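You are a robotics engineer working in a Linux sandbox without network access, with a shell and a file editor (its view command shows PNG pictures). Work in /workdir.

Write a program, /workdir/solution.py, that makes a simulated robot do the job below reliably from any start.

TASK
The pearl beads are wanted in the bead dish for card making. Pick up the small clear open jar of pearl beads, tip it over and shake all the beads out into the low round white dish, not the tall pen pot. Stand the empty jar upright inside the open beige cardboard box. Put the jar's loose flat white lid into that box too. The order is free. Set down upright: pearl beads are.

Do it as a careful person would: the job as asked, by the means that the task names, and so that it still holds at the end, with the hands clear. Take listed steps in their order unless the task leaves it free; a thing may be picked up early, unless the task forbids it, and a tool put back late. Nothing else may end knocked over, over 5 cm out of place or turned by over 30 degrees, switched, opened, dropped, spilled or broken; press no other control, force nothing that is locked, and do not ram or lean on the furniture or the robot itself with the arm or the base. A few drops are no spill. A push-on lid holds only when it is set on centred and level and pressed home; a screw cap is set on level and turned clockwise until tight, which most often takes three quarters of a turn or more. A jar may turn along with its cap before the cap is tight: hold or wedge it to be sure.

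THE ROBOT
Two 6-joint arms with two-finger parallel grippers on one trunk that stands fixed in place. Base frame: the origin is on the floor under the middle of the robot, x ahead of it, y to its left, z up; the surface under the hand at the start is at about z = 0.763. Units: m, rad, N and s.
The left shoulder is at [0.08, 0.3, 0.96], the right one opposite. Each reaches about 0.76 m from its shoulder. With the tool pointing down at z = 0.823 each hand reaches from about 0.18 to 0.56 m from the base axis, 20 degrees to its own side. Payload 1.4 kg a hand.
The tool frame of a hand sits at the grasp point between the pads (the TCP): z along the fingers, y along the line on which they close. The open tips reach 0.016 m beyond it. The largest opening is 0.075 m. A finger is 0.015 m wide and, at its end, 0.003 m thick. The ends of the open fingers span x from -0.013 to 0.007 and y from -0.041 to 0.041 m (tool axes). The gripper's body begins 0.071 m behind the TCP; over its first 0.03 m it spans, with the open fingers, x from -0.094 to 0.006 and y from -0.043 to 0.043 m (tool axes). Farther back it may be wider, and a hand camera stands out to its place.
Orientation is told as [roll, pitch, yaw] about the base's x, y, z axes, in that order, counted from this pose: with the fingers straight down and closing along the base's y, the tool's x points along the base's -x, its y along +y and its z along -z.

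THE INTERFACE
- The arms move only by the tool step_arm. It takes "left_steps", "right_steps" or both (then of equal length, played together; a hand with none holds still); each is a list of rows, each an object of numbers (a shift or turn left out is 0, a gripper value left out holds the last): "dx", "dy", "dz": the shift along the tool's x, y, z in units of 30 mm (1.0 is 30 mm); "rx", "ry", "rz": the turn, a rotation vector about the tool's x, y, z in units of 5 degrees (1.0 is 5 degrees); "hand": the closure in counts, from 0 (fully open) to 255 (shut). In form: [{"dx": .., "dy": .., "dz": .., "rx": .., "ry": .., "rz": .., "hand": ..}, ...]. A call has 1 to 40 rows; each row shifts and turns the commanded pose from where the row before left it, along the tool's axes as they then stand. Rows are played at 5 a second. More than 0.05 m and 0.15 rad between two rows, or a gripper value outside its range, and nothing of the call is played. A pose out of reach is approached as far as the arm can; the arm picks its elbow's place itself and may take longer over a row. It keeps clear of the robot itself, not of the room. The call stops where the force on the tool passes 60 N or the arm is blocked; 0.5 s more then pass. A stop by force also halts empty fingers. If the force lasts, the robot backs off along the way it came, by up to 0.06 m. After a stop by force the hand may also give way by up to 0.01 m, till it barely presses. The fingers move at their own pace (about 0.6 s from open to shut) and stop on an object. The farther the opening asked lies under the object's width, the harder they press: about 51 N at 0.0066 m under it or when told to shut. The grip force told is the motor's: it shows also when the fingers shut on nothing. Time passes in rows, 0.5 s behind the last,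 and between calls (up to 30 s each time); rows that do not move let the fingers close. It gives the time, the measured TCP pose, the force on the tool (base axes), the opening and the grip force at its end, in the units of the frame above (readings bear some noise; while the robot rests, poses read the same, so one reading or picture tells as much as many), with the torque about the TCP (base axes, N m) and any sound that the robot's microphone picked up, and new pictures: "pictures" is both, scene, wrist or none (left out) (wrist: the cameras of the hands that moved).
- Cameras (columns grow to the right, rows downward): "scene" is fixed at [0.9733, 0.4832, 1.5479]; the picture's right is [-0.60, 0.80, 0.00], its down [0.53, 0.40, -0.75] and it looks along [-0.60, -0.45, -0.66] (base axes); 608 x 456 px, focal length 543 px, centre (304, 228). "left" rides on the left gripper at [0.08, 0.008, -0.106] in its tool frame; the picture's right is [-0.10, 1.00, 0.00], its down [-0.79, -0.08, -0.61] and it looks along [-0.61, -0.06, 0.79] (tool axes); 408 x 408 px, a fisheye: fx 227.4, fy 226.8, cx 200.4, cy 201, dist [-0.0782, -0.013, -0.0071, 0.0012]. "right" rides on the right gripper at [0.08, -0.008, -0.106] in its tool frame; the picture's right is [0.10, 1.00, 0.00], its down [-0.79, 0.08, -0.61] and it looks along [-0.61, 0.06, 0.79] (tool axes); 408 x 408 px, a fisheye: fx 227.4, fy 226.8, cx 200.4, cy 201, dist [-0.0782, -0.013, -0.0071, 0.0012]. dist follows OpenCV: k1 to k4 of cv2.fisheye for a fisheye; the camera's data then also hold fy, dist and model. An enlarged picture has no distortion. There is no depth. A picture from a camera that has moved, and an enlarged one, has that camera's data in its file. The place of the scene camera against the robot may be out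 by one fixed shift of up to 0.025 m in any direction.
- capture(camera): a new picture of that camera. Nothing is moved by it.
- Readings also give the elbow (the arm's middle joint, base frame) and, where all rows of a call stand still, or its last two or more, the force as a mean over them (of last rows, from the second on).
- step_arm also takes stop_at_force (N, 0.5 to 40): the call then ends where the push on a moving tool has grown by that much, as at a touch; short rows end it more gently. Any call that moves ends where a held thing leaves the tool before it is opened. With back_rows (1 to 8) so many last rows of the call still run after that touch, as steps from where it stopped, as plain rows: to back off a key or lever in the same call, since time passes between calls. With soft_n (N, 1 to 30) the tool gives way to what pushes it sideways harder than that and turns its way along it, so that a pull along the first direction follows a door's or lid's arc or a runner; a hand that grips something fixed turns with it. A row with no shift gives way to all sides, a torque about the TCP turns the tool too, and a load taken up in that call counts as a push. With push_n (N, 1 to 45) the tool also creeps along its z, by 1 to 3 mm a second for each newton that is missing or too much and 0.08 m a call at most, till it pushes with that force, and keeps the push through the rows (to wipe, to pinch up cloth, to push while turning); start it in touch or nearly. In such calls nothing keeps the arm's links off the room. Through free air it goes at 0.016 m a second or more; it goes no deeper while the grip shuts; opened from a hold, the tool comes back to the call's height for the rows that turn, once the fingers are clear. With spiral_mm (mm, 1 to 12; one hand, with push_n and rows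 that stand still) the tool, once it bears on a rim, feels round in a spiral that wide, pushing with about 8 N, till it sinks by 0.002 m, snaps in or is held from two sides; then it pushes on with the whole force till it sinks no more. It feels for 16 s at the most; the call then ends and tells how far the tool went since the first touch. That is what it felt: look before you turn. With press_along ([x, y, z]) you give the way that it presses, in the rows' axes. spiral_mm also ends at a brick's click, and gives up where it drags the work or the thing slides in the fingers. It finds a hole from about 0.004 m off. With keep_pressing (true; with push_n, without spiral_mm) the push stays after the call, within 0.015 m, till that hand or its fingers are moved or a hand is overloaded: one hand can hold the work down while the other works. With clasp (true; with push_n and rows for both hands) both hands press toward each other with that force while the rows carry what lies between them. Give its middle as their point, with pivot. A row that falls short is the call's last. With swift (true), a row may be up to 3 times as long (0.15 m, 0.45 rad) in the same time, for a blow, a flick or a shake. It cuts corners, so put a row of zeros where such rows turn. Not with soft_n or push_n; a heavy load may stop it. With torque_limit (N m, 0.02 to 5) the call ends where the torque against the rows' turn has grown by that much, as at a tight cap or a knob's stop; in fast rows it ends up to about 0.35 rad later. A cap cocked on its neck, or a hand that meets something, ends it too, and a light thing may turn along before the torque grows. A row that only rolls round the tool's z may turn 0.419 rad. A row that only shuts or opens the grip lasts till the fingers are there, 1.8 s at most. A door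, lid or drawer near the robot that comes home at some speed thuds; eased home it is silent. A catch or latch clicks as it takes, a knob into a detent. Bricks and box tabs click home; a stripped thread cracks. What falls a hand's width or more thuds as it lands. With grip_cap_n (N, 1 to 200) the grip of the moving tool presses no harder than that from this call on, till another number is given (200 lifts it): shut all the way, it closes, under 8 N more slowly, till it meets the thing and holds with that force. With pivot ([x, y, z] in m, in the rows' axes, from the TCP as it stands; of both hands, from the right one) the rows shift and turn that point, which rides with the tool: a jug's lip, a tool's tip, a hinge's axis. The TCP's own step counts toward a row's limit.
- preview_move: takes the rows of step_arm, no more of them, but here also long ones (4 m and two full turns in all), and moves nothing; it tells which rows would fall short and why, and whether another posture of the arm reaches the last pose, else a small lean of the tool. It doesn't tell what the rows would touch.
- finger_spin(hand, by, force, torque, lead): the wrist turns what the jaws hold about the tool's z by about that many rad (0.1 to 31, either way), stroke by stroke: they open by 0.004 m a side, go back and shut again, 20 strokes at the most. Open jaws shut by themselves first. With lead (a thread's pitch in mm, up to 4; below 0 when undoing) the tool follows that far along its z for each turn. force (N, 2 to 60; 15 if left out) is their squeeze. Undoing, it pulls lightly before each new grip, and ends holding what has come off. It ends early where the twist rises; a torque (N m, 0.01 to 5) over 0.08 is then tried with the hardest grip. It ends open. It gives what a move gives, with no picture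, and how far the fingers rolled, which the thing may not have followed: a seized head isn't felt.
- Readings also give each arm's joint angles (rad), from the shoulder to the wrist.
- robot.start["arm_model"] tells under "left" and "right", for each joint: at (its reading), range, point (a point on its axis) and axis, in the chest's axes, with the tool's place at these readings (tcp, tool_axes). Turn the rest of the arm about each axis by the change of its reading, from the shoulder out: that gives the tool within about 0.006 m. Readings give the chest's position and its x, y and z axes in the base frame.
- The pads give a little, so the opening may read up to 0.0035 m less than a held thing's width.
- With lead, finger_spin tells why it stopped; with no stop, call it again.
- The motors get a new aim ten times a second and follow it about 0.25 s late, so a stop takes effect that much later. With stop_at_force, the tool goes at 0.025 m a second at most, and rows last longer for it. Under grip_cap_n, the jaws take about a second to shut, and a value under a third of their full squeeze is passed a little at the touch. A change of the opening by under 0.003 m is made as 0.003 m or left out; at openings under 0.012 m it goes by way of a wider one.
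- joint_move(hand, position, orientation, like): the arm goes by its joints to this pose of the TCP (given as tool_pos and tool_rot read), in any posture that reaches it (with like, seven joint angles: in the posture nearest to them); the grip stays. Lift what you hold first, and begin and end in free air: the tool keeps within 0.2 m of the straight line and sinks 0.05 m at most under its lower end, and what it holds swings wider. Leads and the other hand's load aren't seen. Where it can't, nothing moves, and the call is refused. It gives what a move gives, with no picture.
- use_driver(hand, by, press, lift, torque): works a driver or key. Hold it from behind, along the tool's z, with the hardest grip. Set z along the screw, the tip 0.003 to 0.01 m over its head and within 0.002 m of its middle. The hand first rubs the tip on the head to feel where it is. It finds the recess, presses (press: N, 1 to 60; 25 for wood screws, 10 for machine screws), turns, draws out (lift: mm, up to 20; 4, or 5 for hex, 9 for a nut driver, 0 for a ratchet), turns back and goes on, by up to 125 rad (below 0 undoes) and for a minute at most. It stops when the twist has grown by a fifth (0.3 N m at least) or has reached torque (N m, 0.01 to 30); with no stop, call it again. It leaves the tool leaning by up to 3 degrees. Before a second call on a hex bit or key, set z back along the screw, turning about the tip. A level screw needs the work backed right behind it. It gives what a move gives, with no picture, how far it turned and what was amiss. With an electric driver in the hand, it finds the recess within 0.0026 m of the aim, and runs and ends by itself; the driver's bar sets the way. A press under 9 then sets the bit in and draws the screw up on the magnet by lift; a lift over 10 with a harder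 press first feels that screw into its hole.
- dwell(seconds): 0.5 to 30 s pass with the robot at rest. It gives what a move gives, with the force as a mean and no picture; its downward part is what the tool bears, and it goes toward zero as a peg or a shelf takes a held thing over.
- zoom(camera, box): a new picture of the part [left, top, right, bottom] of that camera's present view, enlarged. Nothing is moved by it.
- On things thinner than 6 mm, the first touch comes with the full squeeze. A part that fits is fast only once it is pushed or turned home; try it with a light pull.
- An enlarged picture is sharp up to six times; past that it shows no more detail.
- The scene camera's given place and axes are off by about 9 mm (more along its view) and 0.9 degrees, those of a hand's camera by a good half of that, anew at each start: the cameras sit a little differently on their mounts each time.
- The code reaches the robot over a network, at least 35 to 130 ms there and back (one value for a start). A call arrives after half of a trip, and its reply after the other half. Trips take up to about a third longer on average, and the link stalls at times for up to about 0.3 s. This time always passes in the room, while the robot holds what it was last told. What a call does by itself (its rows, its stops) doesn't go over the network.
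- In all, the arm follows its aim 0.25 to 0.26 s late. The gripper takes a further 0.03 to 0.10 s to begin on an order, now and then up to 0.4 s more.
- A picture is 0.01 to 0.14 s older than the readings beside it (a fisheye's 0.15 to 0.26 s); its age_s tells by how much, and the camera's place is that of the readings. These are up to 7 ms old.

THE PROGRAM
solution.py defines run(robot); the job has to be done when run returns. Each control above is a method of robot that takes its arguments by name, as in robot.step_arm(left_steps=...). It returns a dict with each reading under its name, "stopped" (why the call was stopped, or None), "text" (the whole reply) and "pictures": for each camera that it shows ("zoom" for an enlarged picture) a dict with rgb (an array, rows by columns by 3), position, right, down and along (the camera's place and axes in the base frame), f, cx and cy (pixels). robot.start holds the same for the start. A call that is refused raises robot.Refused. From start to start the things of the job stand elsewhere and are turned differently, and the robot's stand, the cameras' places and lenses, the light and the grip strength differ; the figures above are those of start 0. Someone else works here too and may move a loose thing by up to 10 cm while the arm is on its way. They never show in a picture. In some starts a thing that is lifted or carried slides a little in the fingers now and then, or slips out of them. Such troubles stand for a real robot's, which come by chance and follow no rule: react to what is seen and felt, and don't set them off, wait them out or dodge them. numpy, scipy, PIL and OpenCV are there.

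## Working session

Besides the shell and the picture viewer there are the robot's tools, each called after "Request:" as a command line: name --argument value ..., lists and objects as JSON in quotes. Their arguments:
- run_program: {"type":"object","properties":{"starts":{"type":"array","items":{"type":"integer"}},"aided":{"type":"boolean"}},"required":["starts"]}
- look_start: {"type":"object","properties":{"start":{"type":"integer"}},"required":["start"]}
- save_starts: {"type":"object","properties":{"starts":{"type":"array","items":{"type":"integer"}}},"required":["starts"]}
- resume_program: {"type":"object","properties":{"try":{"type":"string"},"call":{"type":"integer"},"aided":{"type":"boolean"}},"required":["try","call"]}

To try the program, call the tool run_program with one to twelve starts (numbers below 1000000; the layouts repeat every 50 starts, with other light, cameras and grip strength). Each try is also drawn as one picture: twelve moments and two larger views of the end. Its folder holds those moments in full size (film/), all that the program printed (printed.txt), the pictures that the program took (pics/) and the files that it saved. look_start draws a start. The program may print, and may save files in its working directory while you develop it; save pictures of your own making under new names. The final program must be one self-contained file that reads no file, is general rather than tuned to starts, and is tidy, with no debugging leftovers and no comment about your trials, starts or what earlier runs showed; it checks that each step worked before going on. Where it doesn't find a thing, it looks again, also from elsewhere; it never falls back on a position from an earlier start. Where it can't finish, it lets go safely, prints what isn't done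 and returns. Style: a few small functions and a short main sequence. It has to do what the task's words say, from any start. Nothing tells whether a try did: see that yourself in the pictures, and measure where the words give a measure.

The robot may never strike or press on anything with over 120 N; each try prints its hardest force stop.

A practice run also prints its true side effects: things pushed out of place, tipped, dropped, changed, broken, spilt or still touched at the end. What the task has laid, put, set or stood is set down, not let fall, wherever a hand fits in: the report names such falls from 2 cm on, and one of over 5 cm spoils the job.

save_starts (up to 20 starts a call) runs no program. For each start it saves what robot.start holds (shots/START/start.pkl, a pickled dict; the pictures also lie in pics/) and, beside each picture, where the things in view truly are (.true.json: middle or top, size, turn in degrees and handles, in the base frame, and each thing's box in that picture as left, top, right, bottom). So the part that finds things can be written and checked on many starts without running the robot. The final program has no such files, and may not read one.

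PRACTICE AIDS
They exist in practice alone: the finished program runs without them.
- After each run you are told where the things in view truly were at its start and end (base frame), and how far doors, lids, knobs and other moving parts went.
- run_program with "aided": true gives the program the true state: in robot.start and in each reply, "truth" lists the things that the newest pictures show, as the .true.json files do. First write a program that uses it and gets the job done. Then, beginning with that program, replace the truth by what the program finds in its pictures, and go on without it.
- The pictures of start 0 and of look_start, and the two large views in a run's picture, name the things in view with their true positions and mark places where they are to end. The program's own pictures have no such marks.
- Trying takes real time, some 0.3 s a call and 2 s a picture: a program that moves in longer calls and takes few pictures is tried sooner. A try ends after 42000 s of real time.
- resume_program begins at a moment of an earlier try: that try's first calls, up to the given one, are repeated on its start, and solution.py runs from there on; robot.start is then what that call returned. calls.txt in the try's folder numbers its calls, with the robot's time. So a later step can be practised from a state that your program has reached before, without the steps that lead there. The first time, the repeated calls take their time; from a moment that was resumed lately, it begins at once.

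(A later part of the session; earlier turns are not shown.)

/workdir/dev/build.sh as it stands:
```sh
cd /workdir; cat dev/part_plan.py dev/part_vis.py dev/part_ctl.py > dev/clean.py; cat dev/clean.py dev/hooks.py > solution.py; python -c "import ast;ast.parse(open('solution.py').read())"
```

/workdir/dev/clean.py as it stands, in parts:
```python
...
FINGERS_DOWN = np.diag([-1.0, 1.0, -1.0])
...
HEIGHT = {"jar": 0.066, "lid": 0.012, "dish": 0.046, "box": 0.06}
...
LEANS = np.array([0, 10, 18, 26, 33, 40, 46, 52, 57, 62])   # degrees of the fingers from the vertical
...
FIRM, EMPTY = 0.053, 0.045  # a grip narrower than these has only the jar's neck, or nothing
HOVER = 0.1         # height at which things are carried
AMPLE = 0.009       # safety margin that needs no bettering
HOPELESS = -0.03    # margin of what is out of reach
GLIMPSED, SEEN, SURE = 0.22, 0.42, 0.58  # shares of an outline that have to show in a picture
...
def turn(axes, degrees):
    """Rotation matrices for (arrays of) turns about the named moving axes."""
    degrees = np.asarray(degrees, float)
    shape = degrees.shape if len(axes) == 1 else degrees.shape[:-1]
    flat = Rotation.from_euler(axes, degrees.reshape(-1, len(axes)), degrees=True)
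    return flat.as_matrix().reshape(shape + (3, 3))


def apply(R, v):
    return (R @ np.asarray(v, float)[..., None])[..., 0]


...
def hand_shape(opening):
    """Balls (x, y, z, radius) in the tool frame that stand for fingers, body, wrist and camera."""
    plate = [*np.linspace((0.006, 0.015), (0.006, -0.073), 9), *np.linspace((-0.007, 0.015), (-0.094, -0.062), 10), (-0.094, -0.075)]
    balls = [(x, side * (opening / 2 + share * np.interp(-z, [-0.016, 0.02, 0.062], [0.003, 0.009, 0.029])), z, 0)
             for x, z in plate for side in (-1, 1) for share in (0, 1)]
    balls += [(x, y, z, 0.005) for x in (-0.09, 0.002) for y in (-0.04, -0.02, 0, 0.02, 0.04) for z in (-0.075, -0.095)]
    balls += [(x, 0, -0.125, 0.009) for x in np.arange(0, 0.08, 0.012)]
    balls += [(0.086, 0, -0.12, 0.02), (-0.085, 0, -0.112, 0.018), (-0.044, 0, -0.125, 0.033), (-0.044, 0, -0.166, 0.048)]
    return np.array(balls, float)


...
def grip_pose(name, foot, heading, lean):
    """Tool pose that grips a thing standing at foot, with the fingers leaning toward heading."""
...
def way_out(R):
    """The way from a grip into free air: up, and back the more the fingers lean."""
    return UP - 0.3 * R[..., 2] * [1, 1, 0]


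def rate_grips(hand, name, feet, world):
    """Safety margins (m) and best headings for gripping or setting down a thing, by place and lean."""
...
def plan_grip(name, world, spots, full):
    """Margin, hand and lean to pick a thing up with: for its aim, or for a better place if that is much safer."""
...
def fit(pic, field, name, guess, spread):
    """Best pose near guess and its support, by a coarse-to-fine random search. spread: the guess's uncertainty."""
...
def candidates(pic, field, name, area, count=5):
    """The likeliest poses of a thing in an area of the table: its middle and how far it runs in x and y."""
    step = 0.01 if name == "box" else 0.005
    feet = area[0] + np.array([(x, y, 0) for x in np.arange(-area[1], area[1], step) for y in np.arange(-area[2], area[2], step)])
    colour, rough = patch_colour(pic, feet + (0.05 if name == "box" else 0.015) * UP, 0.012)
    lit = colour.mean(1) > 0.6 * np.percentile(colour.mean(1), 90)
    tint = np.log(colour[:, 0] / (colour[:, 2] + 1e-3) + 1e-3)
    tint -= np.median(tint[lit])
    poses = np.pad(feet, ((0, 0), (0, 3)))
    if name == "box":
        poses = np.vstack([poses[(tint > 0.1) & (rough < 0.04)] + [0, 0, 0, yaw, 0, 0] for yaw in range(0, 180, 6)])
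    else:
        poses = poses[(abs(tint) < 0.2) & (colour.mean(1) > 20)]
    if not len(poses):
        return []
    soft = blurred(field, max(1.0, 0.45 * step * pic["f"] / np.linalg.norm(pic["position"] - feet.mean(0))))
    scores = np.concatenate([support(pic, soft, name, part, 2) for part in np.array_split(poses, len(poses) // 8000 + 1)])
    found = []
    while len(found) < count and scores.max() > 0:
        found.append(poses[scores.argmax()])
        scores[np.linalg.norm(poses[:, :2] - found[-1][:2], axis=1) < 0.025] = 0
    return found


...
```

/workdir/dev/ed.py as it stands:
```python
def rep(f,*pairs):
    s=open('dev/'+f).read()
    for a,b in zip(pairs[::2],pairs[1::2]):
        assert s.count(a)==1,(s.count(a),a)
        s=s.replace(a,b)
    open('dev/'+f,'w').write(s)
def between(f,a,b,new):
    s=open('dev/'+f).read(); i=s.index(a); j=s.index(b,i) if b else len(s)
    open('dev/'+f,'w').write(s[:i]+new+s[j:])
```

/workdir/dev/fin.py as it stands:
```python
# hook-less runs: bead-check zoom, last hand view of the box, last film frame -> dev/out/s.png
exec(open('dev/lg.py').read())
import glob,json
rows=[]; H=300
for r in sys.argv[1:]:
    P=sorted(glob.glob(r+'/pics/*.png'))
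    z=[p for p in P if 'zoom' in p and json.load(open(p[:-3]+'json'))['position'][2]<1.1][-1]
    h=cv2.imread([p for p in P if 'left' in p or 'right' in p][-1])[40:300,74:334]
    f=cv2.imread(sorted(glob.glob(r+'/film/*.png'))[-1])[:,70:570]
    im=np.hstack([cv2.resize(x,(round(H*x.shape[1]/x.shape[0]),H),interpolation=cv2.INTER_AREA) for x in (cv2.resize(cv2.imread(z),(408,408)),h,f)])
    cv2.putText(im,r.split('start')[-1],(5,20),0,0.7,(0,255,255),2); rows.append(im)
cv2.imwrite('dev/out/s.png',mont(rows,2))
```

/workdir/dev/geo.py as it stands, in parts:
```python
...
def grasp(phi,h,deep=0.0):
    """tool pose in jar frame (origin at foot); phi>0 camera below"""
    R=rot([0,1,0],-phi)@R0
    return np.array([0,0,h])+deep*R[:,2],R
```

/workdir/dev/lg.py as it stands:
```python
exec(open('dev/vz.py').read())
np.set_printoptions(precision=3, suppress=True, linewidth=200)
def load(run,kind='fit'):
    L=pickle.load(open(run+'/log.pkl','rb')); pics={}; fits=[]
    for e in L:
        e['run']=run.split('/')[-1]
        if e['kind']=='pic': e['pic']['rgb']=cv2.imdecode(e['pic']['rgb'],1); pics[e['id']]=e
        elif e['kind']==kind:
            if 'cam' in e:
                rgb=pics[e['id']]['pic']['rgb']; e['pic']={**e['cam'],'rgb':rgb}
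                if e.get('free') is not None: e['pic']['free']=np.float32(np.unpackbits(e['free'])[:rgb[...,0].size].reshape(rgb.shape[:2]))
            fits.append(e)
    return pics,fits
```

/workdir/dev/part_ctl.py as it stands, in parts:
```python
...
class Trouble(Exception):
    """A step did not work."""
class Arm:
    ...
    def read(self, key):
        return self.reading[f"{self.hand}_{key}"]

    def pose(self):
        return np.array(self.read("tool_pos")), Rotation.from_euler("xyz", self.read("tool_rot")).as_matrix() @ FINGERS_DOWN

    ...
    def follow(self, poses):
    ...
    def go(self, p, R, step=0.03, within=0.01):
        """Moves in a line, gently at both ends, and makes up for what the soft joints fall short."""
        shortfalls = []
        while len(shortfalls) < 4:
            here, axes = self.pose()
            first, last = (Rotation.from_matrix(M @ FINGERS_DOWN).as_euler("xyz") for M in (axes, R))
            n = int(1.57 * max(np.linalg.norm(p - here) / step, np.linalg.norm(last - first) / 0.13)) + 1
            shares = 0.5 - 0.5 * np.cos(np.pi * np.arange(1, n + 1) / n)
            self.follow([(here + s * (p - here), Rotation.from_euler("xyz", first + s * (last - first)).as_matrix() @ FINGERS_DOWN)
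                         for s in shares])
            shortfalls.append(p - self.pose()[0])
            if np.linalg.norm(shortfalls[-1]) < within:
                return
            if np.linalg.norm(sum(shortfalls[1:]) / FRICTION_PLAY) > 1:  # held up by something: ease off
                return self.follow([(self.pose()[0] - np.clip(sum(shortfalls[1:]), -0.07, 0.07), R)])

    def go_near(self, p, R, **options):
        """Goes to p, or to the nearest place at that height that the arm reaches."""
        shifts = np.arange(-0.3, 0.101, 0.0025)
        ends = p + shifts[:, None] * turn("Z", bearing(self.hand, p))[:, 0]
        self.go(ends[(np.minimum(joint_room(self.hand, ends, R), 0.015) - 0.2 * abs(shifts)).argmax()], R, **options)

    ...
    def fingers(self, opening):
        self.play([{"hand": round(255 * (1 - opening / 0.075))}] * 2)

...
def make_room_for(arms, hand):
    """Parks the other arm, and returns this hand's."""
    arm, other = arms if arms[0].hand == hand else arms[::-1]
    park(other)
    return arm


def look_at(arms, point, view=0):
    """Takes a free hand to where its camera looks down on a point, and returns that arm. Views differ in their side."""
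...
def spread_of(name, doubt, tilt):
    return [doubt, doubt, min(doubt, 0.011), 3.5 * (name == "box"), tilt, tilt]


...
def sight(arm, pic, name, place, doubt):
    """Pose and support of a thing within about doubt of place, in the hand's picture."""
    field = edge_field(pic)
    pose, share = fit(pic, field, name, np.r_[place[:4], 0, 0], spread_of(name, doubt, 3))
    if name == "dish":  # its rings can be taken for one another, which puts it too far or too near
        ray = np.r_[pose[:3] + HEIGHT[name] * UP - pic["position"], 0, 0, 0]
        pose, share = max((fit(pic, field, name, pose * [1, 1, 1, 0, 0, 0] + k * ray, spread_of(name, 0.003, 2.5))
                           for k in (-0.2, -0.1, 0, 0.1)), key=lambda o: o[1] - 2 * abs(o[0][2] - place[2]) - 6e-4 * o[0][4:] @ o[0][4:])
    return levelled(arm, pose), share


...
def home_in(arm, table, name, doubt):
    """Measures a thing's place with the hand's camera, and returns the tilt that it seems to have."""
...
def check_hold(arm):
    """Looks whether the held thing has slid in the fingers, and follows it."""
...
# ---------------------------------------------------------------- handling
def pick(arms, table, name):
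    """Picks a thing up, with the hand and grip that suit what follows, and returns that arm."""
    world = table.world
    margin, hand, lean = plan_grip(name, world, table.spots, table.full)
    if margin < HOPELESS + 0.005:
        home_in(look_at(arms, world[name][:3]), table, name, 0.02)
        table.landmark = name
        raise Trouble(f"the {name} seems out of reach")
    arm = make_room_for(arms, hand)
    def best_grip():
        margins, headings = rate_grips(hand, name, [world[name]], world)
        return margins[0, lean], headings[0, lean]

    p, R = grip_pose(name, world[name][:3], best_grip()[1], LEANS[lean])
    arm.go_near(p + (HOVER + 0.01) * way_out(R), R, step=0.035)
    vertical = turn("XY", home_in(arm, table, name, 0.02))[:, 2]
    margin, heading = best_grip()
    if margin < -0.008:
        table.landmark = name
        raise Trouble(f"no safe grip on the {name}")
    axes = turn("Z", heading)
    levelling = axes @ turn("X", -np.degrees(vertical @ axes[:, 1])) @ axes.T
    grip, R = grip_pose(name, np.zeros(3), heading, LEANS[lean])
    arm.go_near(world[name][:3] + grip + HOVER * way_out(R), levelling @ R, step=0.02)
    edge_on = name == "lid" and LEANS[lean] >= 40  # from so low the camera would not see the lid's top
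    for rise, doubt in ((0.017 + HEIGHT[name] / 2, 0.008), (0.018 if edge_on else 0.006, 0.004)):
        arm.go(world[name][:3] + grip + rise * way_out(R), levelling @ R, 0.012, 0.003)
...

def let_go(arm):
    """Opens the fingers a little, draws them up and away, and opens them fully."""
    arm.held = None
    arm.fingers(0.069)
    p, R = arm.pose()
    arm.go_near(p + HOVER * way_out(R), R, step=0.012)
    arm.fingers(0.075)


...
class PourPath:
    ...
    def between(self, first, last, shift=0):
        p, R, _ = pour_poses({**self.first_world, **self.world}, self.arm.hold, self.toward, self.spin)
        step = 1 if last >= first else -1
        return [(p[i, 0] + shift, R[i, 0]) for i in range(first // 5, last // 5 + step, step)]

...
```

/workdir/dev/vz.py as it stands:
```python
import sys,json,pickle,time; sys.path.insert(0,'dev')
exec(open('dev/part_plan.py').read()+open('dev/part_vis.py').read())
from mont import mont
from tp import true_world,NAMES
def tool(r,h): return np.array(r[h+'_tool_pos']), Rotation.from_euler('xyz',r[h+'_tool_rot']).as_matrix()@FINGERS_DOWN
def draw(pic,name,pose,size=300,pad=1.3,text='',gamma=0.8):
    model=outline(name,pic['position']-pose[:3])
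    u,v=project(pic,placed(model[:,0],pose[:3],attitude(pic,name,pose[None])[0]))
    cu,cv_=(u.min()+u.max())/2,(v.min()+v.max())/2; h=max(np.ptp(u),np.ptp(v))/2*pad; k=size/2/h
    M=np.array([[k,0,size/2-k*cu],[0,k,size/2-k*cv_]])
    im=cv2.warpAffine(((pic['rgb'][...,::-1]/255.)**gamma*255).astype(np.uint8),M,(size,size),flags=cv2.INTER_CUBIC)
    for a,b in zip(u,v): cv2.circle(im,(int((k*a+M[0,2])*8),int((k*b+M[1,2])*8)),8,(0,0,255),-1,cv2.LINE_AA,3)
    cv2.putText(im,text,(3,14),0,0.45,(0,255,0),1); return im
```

```bash
cd /workdir && cat > dev/tmp.py <<'EOF'
exec(open('dev/ed.py').read())
between('part_ctl.py','def pick(arms, table, name):','def let_go(arm):','''def grasp(arm, table, name, heading, lean, seeming_tilt):
    """Closes in on a thing from above, measuring it on the way, then grips and lifts it."""
    world, axes = table.world, turn("Z", heading)
    levelling = axes @ turn("X", -np.degrees(turn("XY", seeming_tilt)[:, 2] @ axes[:, 1])) @ axes.T
    grip, R = grip_pose(name, np.zeros(3), heading, lean)
    arm.go_near(world[name][:3] + grip + HOVER * way_out(R), levelling @ R, step=0.02)
    edge_on = name == "lid" and lean >= 40  # from so low the camera would not see the lid's top
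    for rise, doubt in ((0.017 + HEIGHT[name] / 2, 0.008), (0.018 if edge_on else 0.006, 0.004)):
        arm.go(world[name][:3] + grip + rise * way_out(R), levelling @ R, 0.012, 0.003)
        home_in(arm, table, name, doubt)
    arm.go(world[name][:3] + grip, levelling @ R, 0.008, 0.002)
    p, R = arm.pose()
    if np.linalg.norm(world[name][:3] + grip - p) > 0.012:
        raise Trouble(f"the hand does not get to the {name}")
    arm.fingers(0)
    if not FIRM < arm.read("grip_width") < 0.063:
        raise Trouble(f"the fingers missed the {name}")
    arm.held, arm.hold = name, ((p - world[name][:3]) @ axes * [1, 0, 1], axes.T @ levelling.T @ R)
    arm.go_near(p + HOVER * way_out(R), R, step=0.012)
    check_hold(arm)


def pick(arms, table, name):
    """Picks a thing up, with the hand and grip that suit what follows, and returns that arm."""
    world = table.world
    margin, hand, lean = plan_grip(name, world, table.spots, table.full)
    if margin < HOPELESS + 0.005:
        home_in(look_at(arms, world[name][:3]), table, name, 0.02)
        table.landmark = name
        raise Trouble(f"the {name} seems out of reach")
    arm = make_room_for(arms, hand)

    def best_grip():
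        margins, headings = rate_grips(hand, name, [world[name]], world)
        return margins[0, lean], headings[0, lean]

    p, R = grip_pose(name, world[name][:3], best_grip()[1], LEANS[lean])
    arm.go_near(p + (HOVER + 0.01) * way_out(R), R, step=0.035)
    seeming_tilt = home_in(arm, table, name, 0.02)
    margin, heading = best_grip()
    if margin < UNSAFE:
        table.landmark = name
        raise Trouble(f"no safe grip on the {name}")
    grasp(arm, table, name, heading, LEANS[lean], seeming_tilt)
    return arm


''')
rep('part_ctl.py',
'''    if margin < -0.008:
        raise Trouble(f"no safe place''','''    if margin < UNSAFE:
        raise Trouble(f"no safe place''',
'''            self.follow([(here + s * (p - here), Rotation.from_euler("xyz", first + s * (last - first)).as_matrix() @ FINGERS_DOWN)
                         for s in shares])
''','''            self.follow([(here + s * (p - here), tool_axes(first + s * (last - first))) for s in shares])
''',
'''np.array(self.read("tool_pos")), Rotation.from_euler("xyz", self.read("tool_rot")).as_matrix() @ FINGERS_DOWN''',
'''np.array(self.read("tool_pos")), tool_axes(self.read("tool_rot"))''',
'''        pose, share = max((fit(pic, field, name, pose * [1, 1, 1, 0, 0, 0] + k * ray, spread_of(name, 0.003, 2.5))
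                           for k in (-0.2, -0.1, 0, 0.1)), key=lambda o: o[1] - 2 * abs(o[0][2] - place[2]) - 6e-4 * o[0][4:] @ o[0][4:])
''','''        options = [fit(pic, field, name, pose * [1, 1, 1, 0, 0, 0] + k * ray, spread_of(name, 0.003, 2.5))
                   for k in (-0.2, -0.1, 0, 0.1)]
        pose, share = max(options, key=lambda o: o[1] - 2 * abs(o[0][2] - place[2]) - 6e-4 * o[0][4:] @ o[0][4:])
''')
rep('part_plan.py',
'''HOPELESS = -0.03 ''','''UNSAFE = -0.008     # margin under which a move is not made
HOPELESS = -0.03 ''',
'''def apply(R, v):''','''def tool_axes(roll_pitch_yaw):
    return Rotation.from_euler("xyz", roll_pitch_yaw).as_matrix() @ FINGERS_DOWN


def apply(R, v):''',
'''    plate = [*np.linspace((0.006, 0.015), (0.006, -0.073), 9), *np.linspace((-0.007, 0.015), (-0.094, -0.062), 10), (-0.094, -0.075)]
''','''    plate = [*np.linspace((0.006, 0.015), (0.006, -0.073), 9),
             *np.linspace((-0.007, 0.015), (-0.094, -0.062), 10), (-0.094, -0.075)]
''')
rep('part_vis.py',
'''    feet = area[0] + np.array([(x, y, 0) for x in np.arange(-area[1], area[1], step) for y in np.arange(-area[2], area[2], step)])
''','''    middle, far_x, far_y = area
    feet = middle + np.array([(x, y, 0) for x in np.arange(-far_x, far_x, step) for y in np.arange(-far_y, far_y, step)])
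''')
EOF
python dev/tmp.py && bash dev/build.sh && cp dev/clean.py solution.py && wc -l solution.py && awk 'length>128' solution.py | wc -l && python -c "import solution"
```

```text
1053 solution.py
0
```

Request:
run_program --starts '[403,409,414,433]'

```text
start 403: the program ran to its end; ended at 320 s after 197 calls; force stops 0; side effects: none; picture: runs/038_start403/film.png
truly, at the start (base frame, m): pearl beads jar middle [0.606, 0.117, 0.791], turned -21.0 degrees; bead dish middle [0.486, 0.37, 0.781], turned 44.0 degrees; card box top [0.47, -0.202, 0.759], turned 109.0 degrees; jar lid middle [0.467, 0.109, 0.764], turned -93.0 degrees; card box middle [0.47, -0.202, 0.788], turned 109.0 degrees; cover of the winter card middle [0.764, 0.273, 0.761], turned to -0.0 degrees (shut 0.0, open 170.0); press cover plate middle [0.782, -0.398, 0.8], turned to 0.0 degrees (shut 0.0, open 108.0); press bed middle [0.784, -0.397, 0.792], slid to 0.0 (shut 0.0, open 0.25); paper sheet middle [0.712, 0.552, 0.759], its own corners [[0.698, 0.679, 0.758], [0.59, 0.591, 0.758], [0.726, 0.424, 0.761], [0.834, 0.512, 0.761]], 100% lying open; paper sheet middle [0.715, 0.556, 0.76], its own corners [[0.699, 0.683, 0.758], [0.592, 0.593, 0.758], [0.732, 0.428, 0.761], [0.838, 0.519, 0.761]], 100% lying open; craft mat middle [0.817, 0.29, 0.759], turned -93.0 degrees; gift tag middle [0.784, 0.115, 0.767], turned -127.0 degrees
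truly, at the end (base frame, m): pearl beads jar middle [0.416, -0.239, 0.795], turned -95.0 degrees; bead dish middle [0.486, 0.37, 0.781], turned 44.0 degrees; card box top [0.47, -0.203, 0.759], turned 109.0 degrees; jar lid middle [0.494, -0.207, 0.768], turned 161.0 degrees; card box middle [0.47, -0.203, 0.788], turned 109.0 degrees
truly, parts that move: cover of the winter card turns from 0 (shut) to 170 (open) degrees: -0 at the start, -0 to -0 on the way, -0 at the end; press cover plate turns from 0 (shut) to 108 (open) degrees: 0 at the start, 0 to 0 on the way, 0 at the end; press bed slides from 0 (shut) to 250 (open) mm: 0 at the start, 0 to 0 on the way, 0 at the end; press crank turns from 0 (shut) to 1800 (open) degrees: 0 at the start, 0 to 0 on the way, 0 at the end
Trouble: the jar is not where it was

start 409: the program ran to its end; ended at 284 s after 173 calls; force stops 0; side effects: none; picture: runs/038_start409/film.png
truly, at the start (base frame, m): pearl beads jar middle [0.614, 0.075, 0.795], turned 4.0 degrees; bead dish middle [0.482, 0.387, 0.785], turned 61.0 degrees; card box top [0.621, -0.114, 0.763], turned -92.0 degrees; jar lid middle [0.441, 0.153, 0.768], turned -88.0 degrees; card box middle [0.621, -0.114, 0.792], turned -92.0 degrees; cover of the winter card middle [0.721, 0.344, 0.765], turned to -0.0 degrees (shut 0.0, open 170.0); gift tag middle [0.756, 0.189, 0.772], turned -122.0 degrees; craft mat middle [0.773, 0.366, 0.763], turned -88.0 degrees; press cover plate middle [0.802, -0.322, 0.804], turned to 0.0 degrees (shut 0.0, open 108.0); paper sheet middle [0.644, 0.617, 0.764], its own corners [[0.618, 0.743, 0.762], [0.518, 0.645, 0.762], [0.669, 0.491, 0.765], [0.769, 0.589, 0.765]], 100%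 lying open; press bed middle [0.804, -0.321, 0.796], slid to 0.0 (shut 0.0, open 0.25); paper sheet middle [0.646, 0.621, 0.764], its own corners [[0.618, 0.747, 0.762], [0.52, 0.647, 0.762], [0.675, 0.496, 0.765], [0.772, 0.596, 0.765]], 100% lying open; gift tag middle [0.764, 0.502, 0.774], turned -74.0 degrees
truly, at the end (base frame, m): pearl beads jar middle [0.57, -0.129, 0.799], turned -54.0 degrees; bead dish middle [0.482, 0.387, 0.785], turned 61.0 degrees; card box top [0.621, -0.114, 0.763], turned -92.0 degrees; jar lid middle [0.633, -0.093, 0.772], turned -71.0 degrees; card box middle [0.621, -0.114, 0.792], turned -92.0 degrees
truly, parts that move: cover of the winter card turns from 0 (shut) to 170 (open) degrees: -0 at the start, -0 to -0 on the way, -0 at the end; press cover plate turns from 0 (shut) to 108 (open) degrees: 0 at the start, 0 to 0 on the way, 0 at the end; press bed slides from 0 (shut) to 250 (open) mm: 0 at the start, 0 to 0 on the way, 0 at the end; press crank turns from 0 (shut) to 1800 (open) degrees: 0 at the start, 0 to 0 on the way, 0 at the end; press roller turns from 0 (shut) to 360 (open) degrees: -0 at the start, -0 to -0 on the way, -0 at the end; roller bearings slides from 0 (shut) to 3 (open) mm: -0 at the start, -0 to -0 on the way, -0 at the end; floating hinge of the press cover slides from 0 (shut) to 1 (open) mm: -0.3 at the start, -0.3 to -0.3 on the way, -0.3 at the end
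Trouble: the arm can't follow this pour

start 414: the program ran to its end; ended at 193 s after 126 calls; force stops 0; side effects: none; picture: runs/038_start414/film.png
truly, at the start (base frame, m): pearl beads jar middle [0.569, 0.063, 0.787], turned -17.0 degrees; bead dish middle [0.429, 0.277, 0.777], turned -117.0 degrees; jar lid middle [0.423, 0.075, 0.76], turned -87.0 degrees; card box middle [0.592, -0.144, 0.784], turned 50.0 degrees; cover of the winter card middle [0.702, 0.268, 0.757], turned to -0.0 degrees (shut 0.0, open 170.0); paper sheet middle [0.623, 0.54, 0.756], its own corners [[0.596, 0.666, 0.754], [0.497, 0.567, 0.754], [0.649, 0.415, 0.757], [0.748, 0.513, 0.757]], 100% lying open; paper sheet middle [0.625, 0.545, 0.756], its own corners [[0.596, 0.67, 0.754], [0.499, 0.569, 0.754], [0.655, 0.42, 0.757], [0.752, 0.52, 0.757]], 100% lying open; craft mat middle [0.754, 0.291, 0.755], turned -87.0 degrees; gift tag middle [0.744, 0.426, 0.766], turned -74.0 degrees; gift tag middle [0.738, 0.114, 0.764], turned -121.0 degrees; press cover plate middle [0.788, -0.397, 0.796], turned to 0.0 degrees (shut 0.0, open 108.0); press bed middle [0.791, -0.396, 0.788], slid to 0.0 (shut 0.0, open 0.25); gift tag middle [0.822, 0.359, 0.763], turned -67.0 degrees
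truly, at the end (base frame, m): pearl beads jar middle [0.569, -0.127, 0.791], turned -27.0 degrees; bead dish middle [0.429, 0.277, 0.777], turned -117.0 degrees; card box top [0.589, -0.144, 0.755], turned 49.0 degrees; jar lid middle [0.622, -0.157, 0.764], turned -96.0 degrees; card box middle [0.589, -0.144, 0.784], turned 49.0 degrees; paper sheet middle [0.623, 0.54, 0.756], its own corners [[0.596, 0.666, 0.754], [0.497, 0.567, 0.754], [0.649, 0.415, 0.757], [0.748, 0.513, 0.757]], 100% lying open; paper sheet middle [0.625, 0.545, 0.756], its own corners [[0.596, 0.67, 0.754], [0.499, 0.569, 0.754], [0.655, 0.42, 0.757], [0.752, 0.52, 0.757]], 100% lying open
truly, parts that move: cover of the winter card turns from 0 (shut) to 170 (open) degrees: -0 at the start, -0 to -0 on the way, -0 at the end; press cover plate turns from 0 (shut) to 108 (open) degrees: 0 at the start, 0 to 0 on the way, 0 at the end; press bed slides from 0 (shut) to 250 (open) mm: 0 at the start, 0 to 0 on the way, 0 at the end; press crank turns from 0 (shut) to 1800 (open) degrees: 0 at the start, 0 to 0 on the way, 0 at the end; roller bearings slides from 0 (shut) to 3 (open) mm: -0 at the start, -0 to -0 on the way, -0 at the end; press roller turns from 0 (shut) to 360 (open) degrees: -0 at the start, -0 to -0 on the way, -0 at the end; floating hinge of the press cover slides from 0 (shut) to 1 (open) mm: -0.3 at the start, -0.3 to -0.3 on the way, -0.3 at the end

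start 433: the program ran to its end; ended at 338 s after 207 calls; force stops 0; side effects: none; picture: runs/038_start433/film.png
truly, at the start (base frame, m): pearl beads jar middle [0.676, -0.028, 0.801], turned -67.0 degrees; bead dish middle [0.362, 0.262, 0.791], turned 67.0 degrees; card box top [0.477, -0.236, 0.769], turned -41.0 degrees; jar lid middle [0.423, 0.073, 0.774], turned -92.0 degrees; card box middle [0.477, -0.236, 0.798], turned -41.0 degrees; cover of the winter card middle [0.715, 0.245, 0.771], turned to -0.0 degrees (shut 0.0, open 170.0); paper sheet middle [0.656, 0.522, 0.769], its own corners [[0.639, 0.649, 0.768], [0.533, 0.558, 0.768], [0.673, 0.395, 0.771], [0.779, 0.485, 0.771]], 100% lying open; paper sheet middle [0.659, 0.526, 0.77], its own corners [[0.639, 0.653, 0.768], [0.535, 0.56, 0.768], [0.679, 0.399, 0.771], [0.783, 0.493, 0.771]], 100% lying open; press cover plate middle [0.751, -0.425, 0.81], turned to 0.0 degrees (shut 0.0, open 108.0); press bed middle [0.754, -0.424, 0.802], slid to 0.0 (shut 0.0, open 0.25); craft mat middle [0.768, 0.263, 0.769], turned -92.0 degrees; gift tag middle [0.768, 0.399, 0.78], turned -78.0 degrees; gift tag middle [0.739, 0.088, 0.777], turned -125.0 degrees
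truly, at the end (base frame, m): pearl beads jar middle [0.444, -0.279, 0.805], turned -39.0 degrees; bead dish middle [0.362, 0.262, 0.791], turned 67.0 degrees; card box top [0.479, -0.237, 0.769], turned -41.0 degrees; jar lid middle [0.508, -0.226, 0.778], turned -162.0 degrees; card box middle [0.479, -0.237, 0.798], turned -41.0 degrees
truly, parts that move: cover of the winter card turns from 0 (shut) to 170 (open) degrees: -0 at the start, -0 to -0 on the way, -0 at the end; press cover plate turns from 0 (shut) to 108 (open) degrees: 0 at the start, 0 to 0 on the way, 0 at the end; press bed slides from 0 (shut) to 250 (open) mm: 0 at the start, 0 to 0 on the way, 0 at the end; press crank turns from 0 (shut) to 1800 (open) degrees: 0 at the start, 0 to 0 on the way, 0 at the end; press roller turns from 0 (shut) to 360 (open) degrees: -0 at the start, -0 to -0 on the way, -0 at the end; roller bearings slides from 0 (shut) to 3 (open) mm: -0 at the start, -0 to -0 on the way, -0 at the end; floating hinge of the press cover slides from 0 (shut) to 1 (open) mm: -0.3 at the start, -0.3 to -0.3 on the way, -0.3 at the end
Trouble: the lid stands elsewhere
```

```bash
cd /workdir && cp dev/clean.py dev/clean_038.py && python dev/fin.py runs/038_* && for r in 038_start403 037_start373 038_start409; do echo == $r; grep -n "dwell" runs/$r/calls.txt | cut -c1-80; ls runs/$r/pics | grep png | sed 's/.png//' | tr '\n' ' '; echo; done; head -5 runs/038_start403/calls.txt | cut -c1-160
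```

```text
== 038_start403
142:142 232.8 s dwell
144:144 235.0 s dwell
000_left 000_right 000_scene 001_left 002_right 008_scene 009_zoom 010_zoom 011_zoom 013_zoom 014_zoom 015_zoom 021_right 028_right 032_right 039_right 043_right 044_right 062_right 063_right 068_scene 069_zoom 070_zoom 071_zoom 072_zoom 077_left 080_left 083_left 089_left 093_left 095_left 098_left 105_zoom 108_zoom 111_zoom 113_zoom 115_zoom 132_left 133_zoom 151_left 156_scene 157_zoom 158_zoom 159_zoom 160_zoom 165_right 169_right 179_scene 180_zoom 181_zoom 182_zoom 183_zoom 188_right 194_right 198_right 206_right 208_right 209_right 226_right 227_right 
== 037_start373
136:136 215.6 s dwell
138:138 217.7 s dwell
155:155 244.4 s dwell
157:157 246.5 s dwell
000_left 000_right 000_scene 001_left 002_right 008_scene 009_zoom 010_zoom 011_zoom 013_zoom 018_right 021_right 025_right 032_right 036_right 037_right 054_right 055_right 060_scene 061_zoom 062_zoom 067_left 070_left 073_left 080_left 084_left 086_left 089_left 097_zoom 100_zoom 102_zoom 104_zoom 106_zoom 123_left 124_zoom 142_left 146_scene 147_zoom 148_zoom 152_right 156_right 158_right 173_scene 174_zoom 175_zoom 178_right 184_right 194_scene 195_zoom 196_zoom 200_right 205_right 208_right 214_right 217_right 218_right 234_right 235_right 
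== 038_start409
75:75 126.1 s dwell
76:76 127.2 s dwell
000_left 000_right 000_scene 001_left 002_right 008_scene 009_zoom 010_zoom 012_zoom 013_zoom 017_right 022_right 024_right 030_right 033_right 034_right 053_right 054_right 059_scene 060_zoom 061_zoom 066_left 069_left 072_left 081_left 085_left 087_left 090_left 098_scene 099_zoom 103_left 105_left 107_left 114_zoom 116_zoom 118_zoom 121_zoom 123_zoom 139_left 140_zoom 155_left 159_scene 160_zoom 161_zoom 165_right 169_right 171_right 179_right 181_right 182_right 199_right 200_right 
1 0.1 s capture
2 0.6 s capture
3 2.0 s step_arm
4 4.2 s step_arm
5 5.3 s step_arm
```

View /workdir/dev/out/s.png

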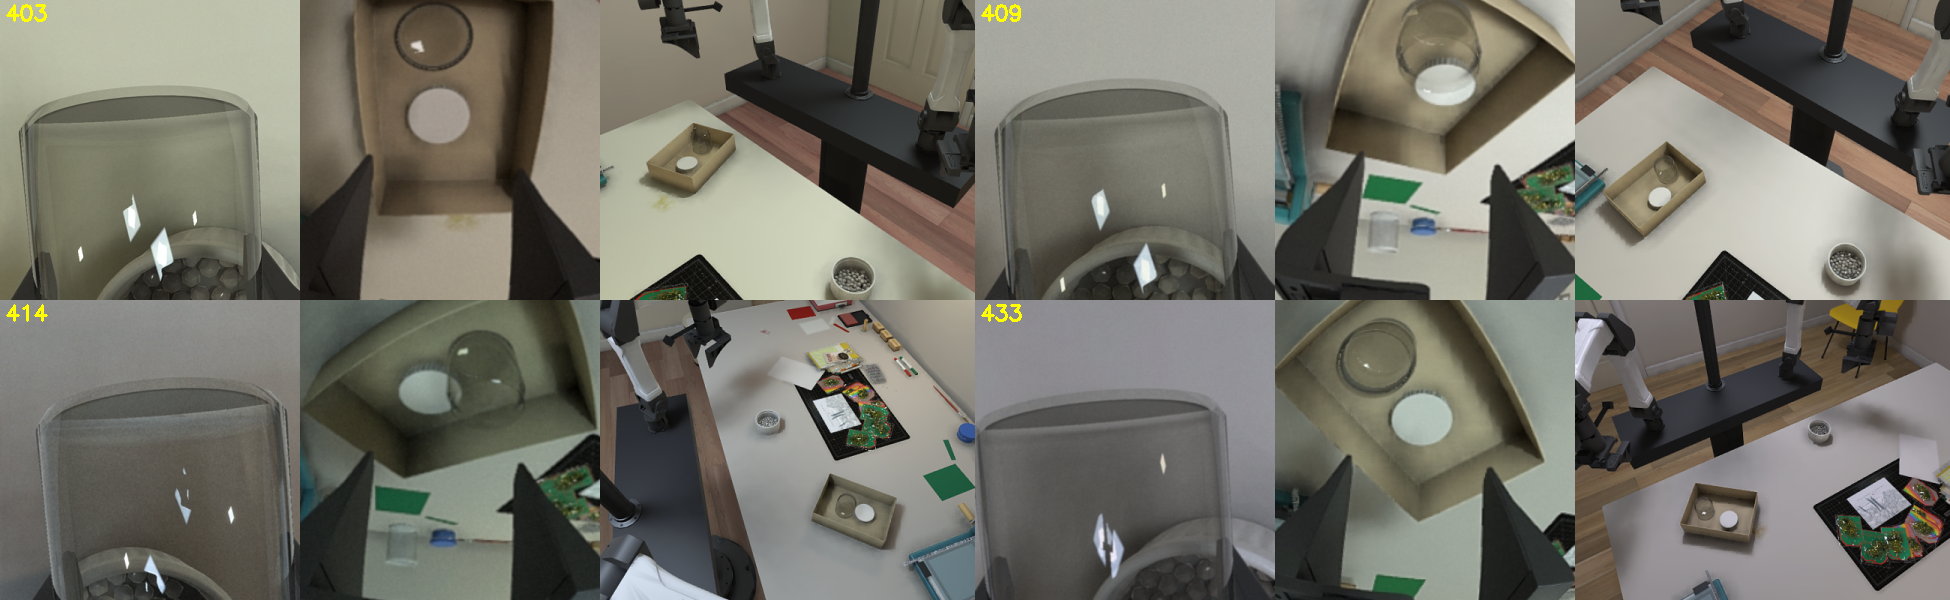

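```bash
cd /workdir && python - <<'EOF'
import cv2,numpy as np
a=[cv2.imread(f'runs/038_start403/pics/{n}_right.png') for n in (165,169,188,194)]
b=[cv2.imread(f'runs/037_start373/pics/{n}_right.png') for n in (178,184,200,205)]
cv2.imwrite('dev/out/s.png',np.vstack([np.hstack(a),np.hstack(b)]))
EOF
cat dev/lg.py | head -40; cat runs/038_start403/pics/169_right.json | head -c 700
```

```text
exec(open('dev/vz.py').read())
np.set_printoptions(precision=3, suppress=True, linewidth=200)
def load(run,kind='fit'):
    L=pickle.load(open(run+'/log.pkl','rb')); pics={}; fits=[]
    for e in L:
        e['run']=run.split('/')[-1]
        if e['kind']=='pic': e['pic']['rgb']=cv2.imdecode(e['pic']['rgb'],1); pics[e['id']]=e
        elif e['kind']==kind:
            if 'cam' in e:
                rgb=pics[e['id']]['pic']['rgb']; e['pic']={**e['cam'],'rgb':rgb}
                if e.get('free') is not None: e['pic']['free']=np.float32(np.unpackbits(e['free'])[:rgb[...,0].size].reshape(rgb.shape[:2]))
            fits.append(e)
    return pics,fits
{"position": [0.525, -0.1357, 0.9505], "right": [-0.878, -0.4775, 0.033], "down": [-0.3587, 0.7023, 0.615], "along": [-0.3168, 0.5281, -0.7879], "f": 227.4, "cx": 200.4, "cy": 201.0, "fy": 226.8, "dist": [-0.0782, -0.013, -0.0071, 0.0012], "model": "fisheye", "age_s": 0.225}
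```

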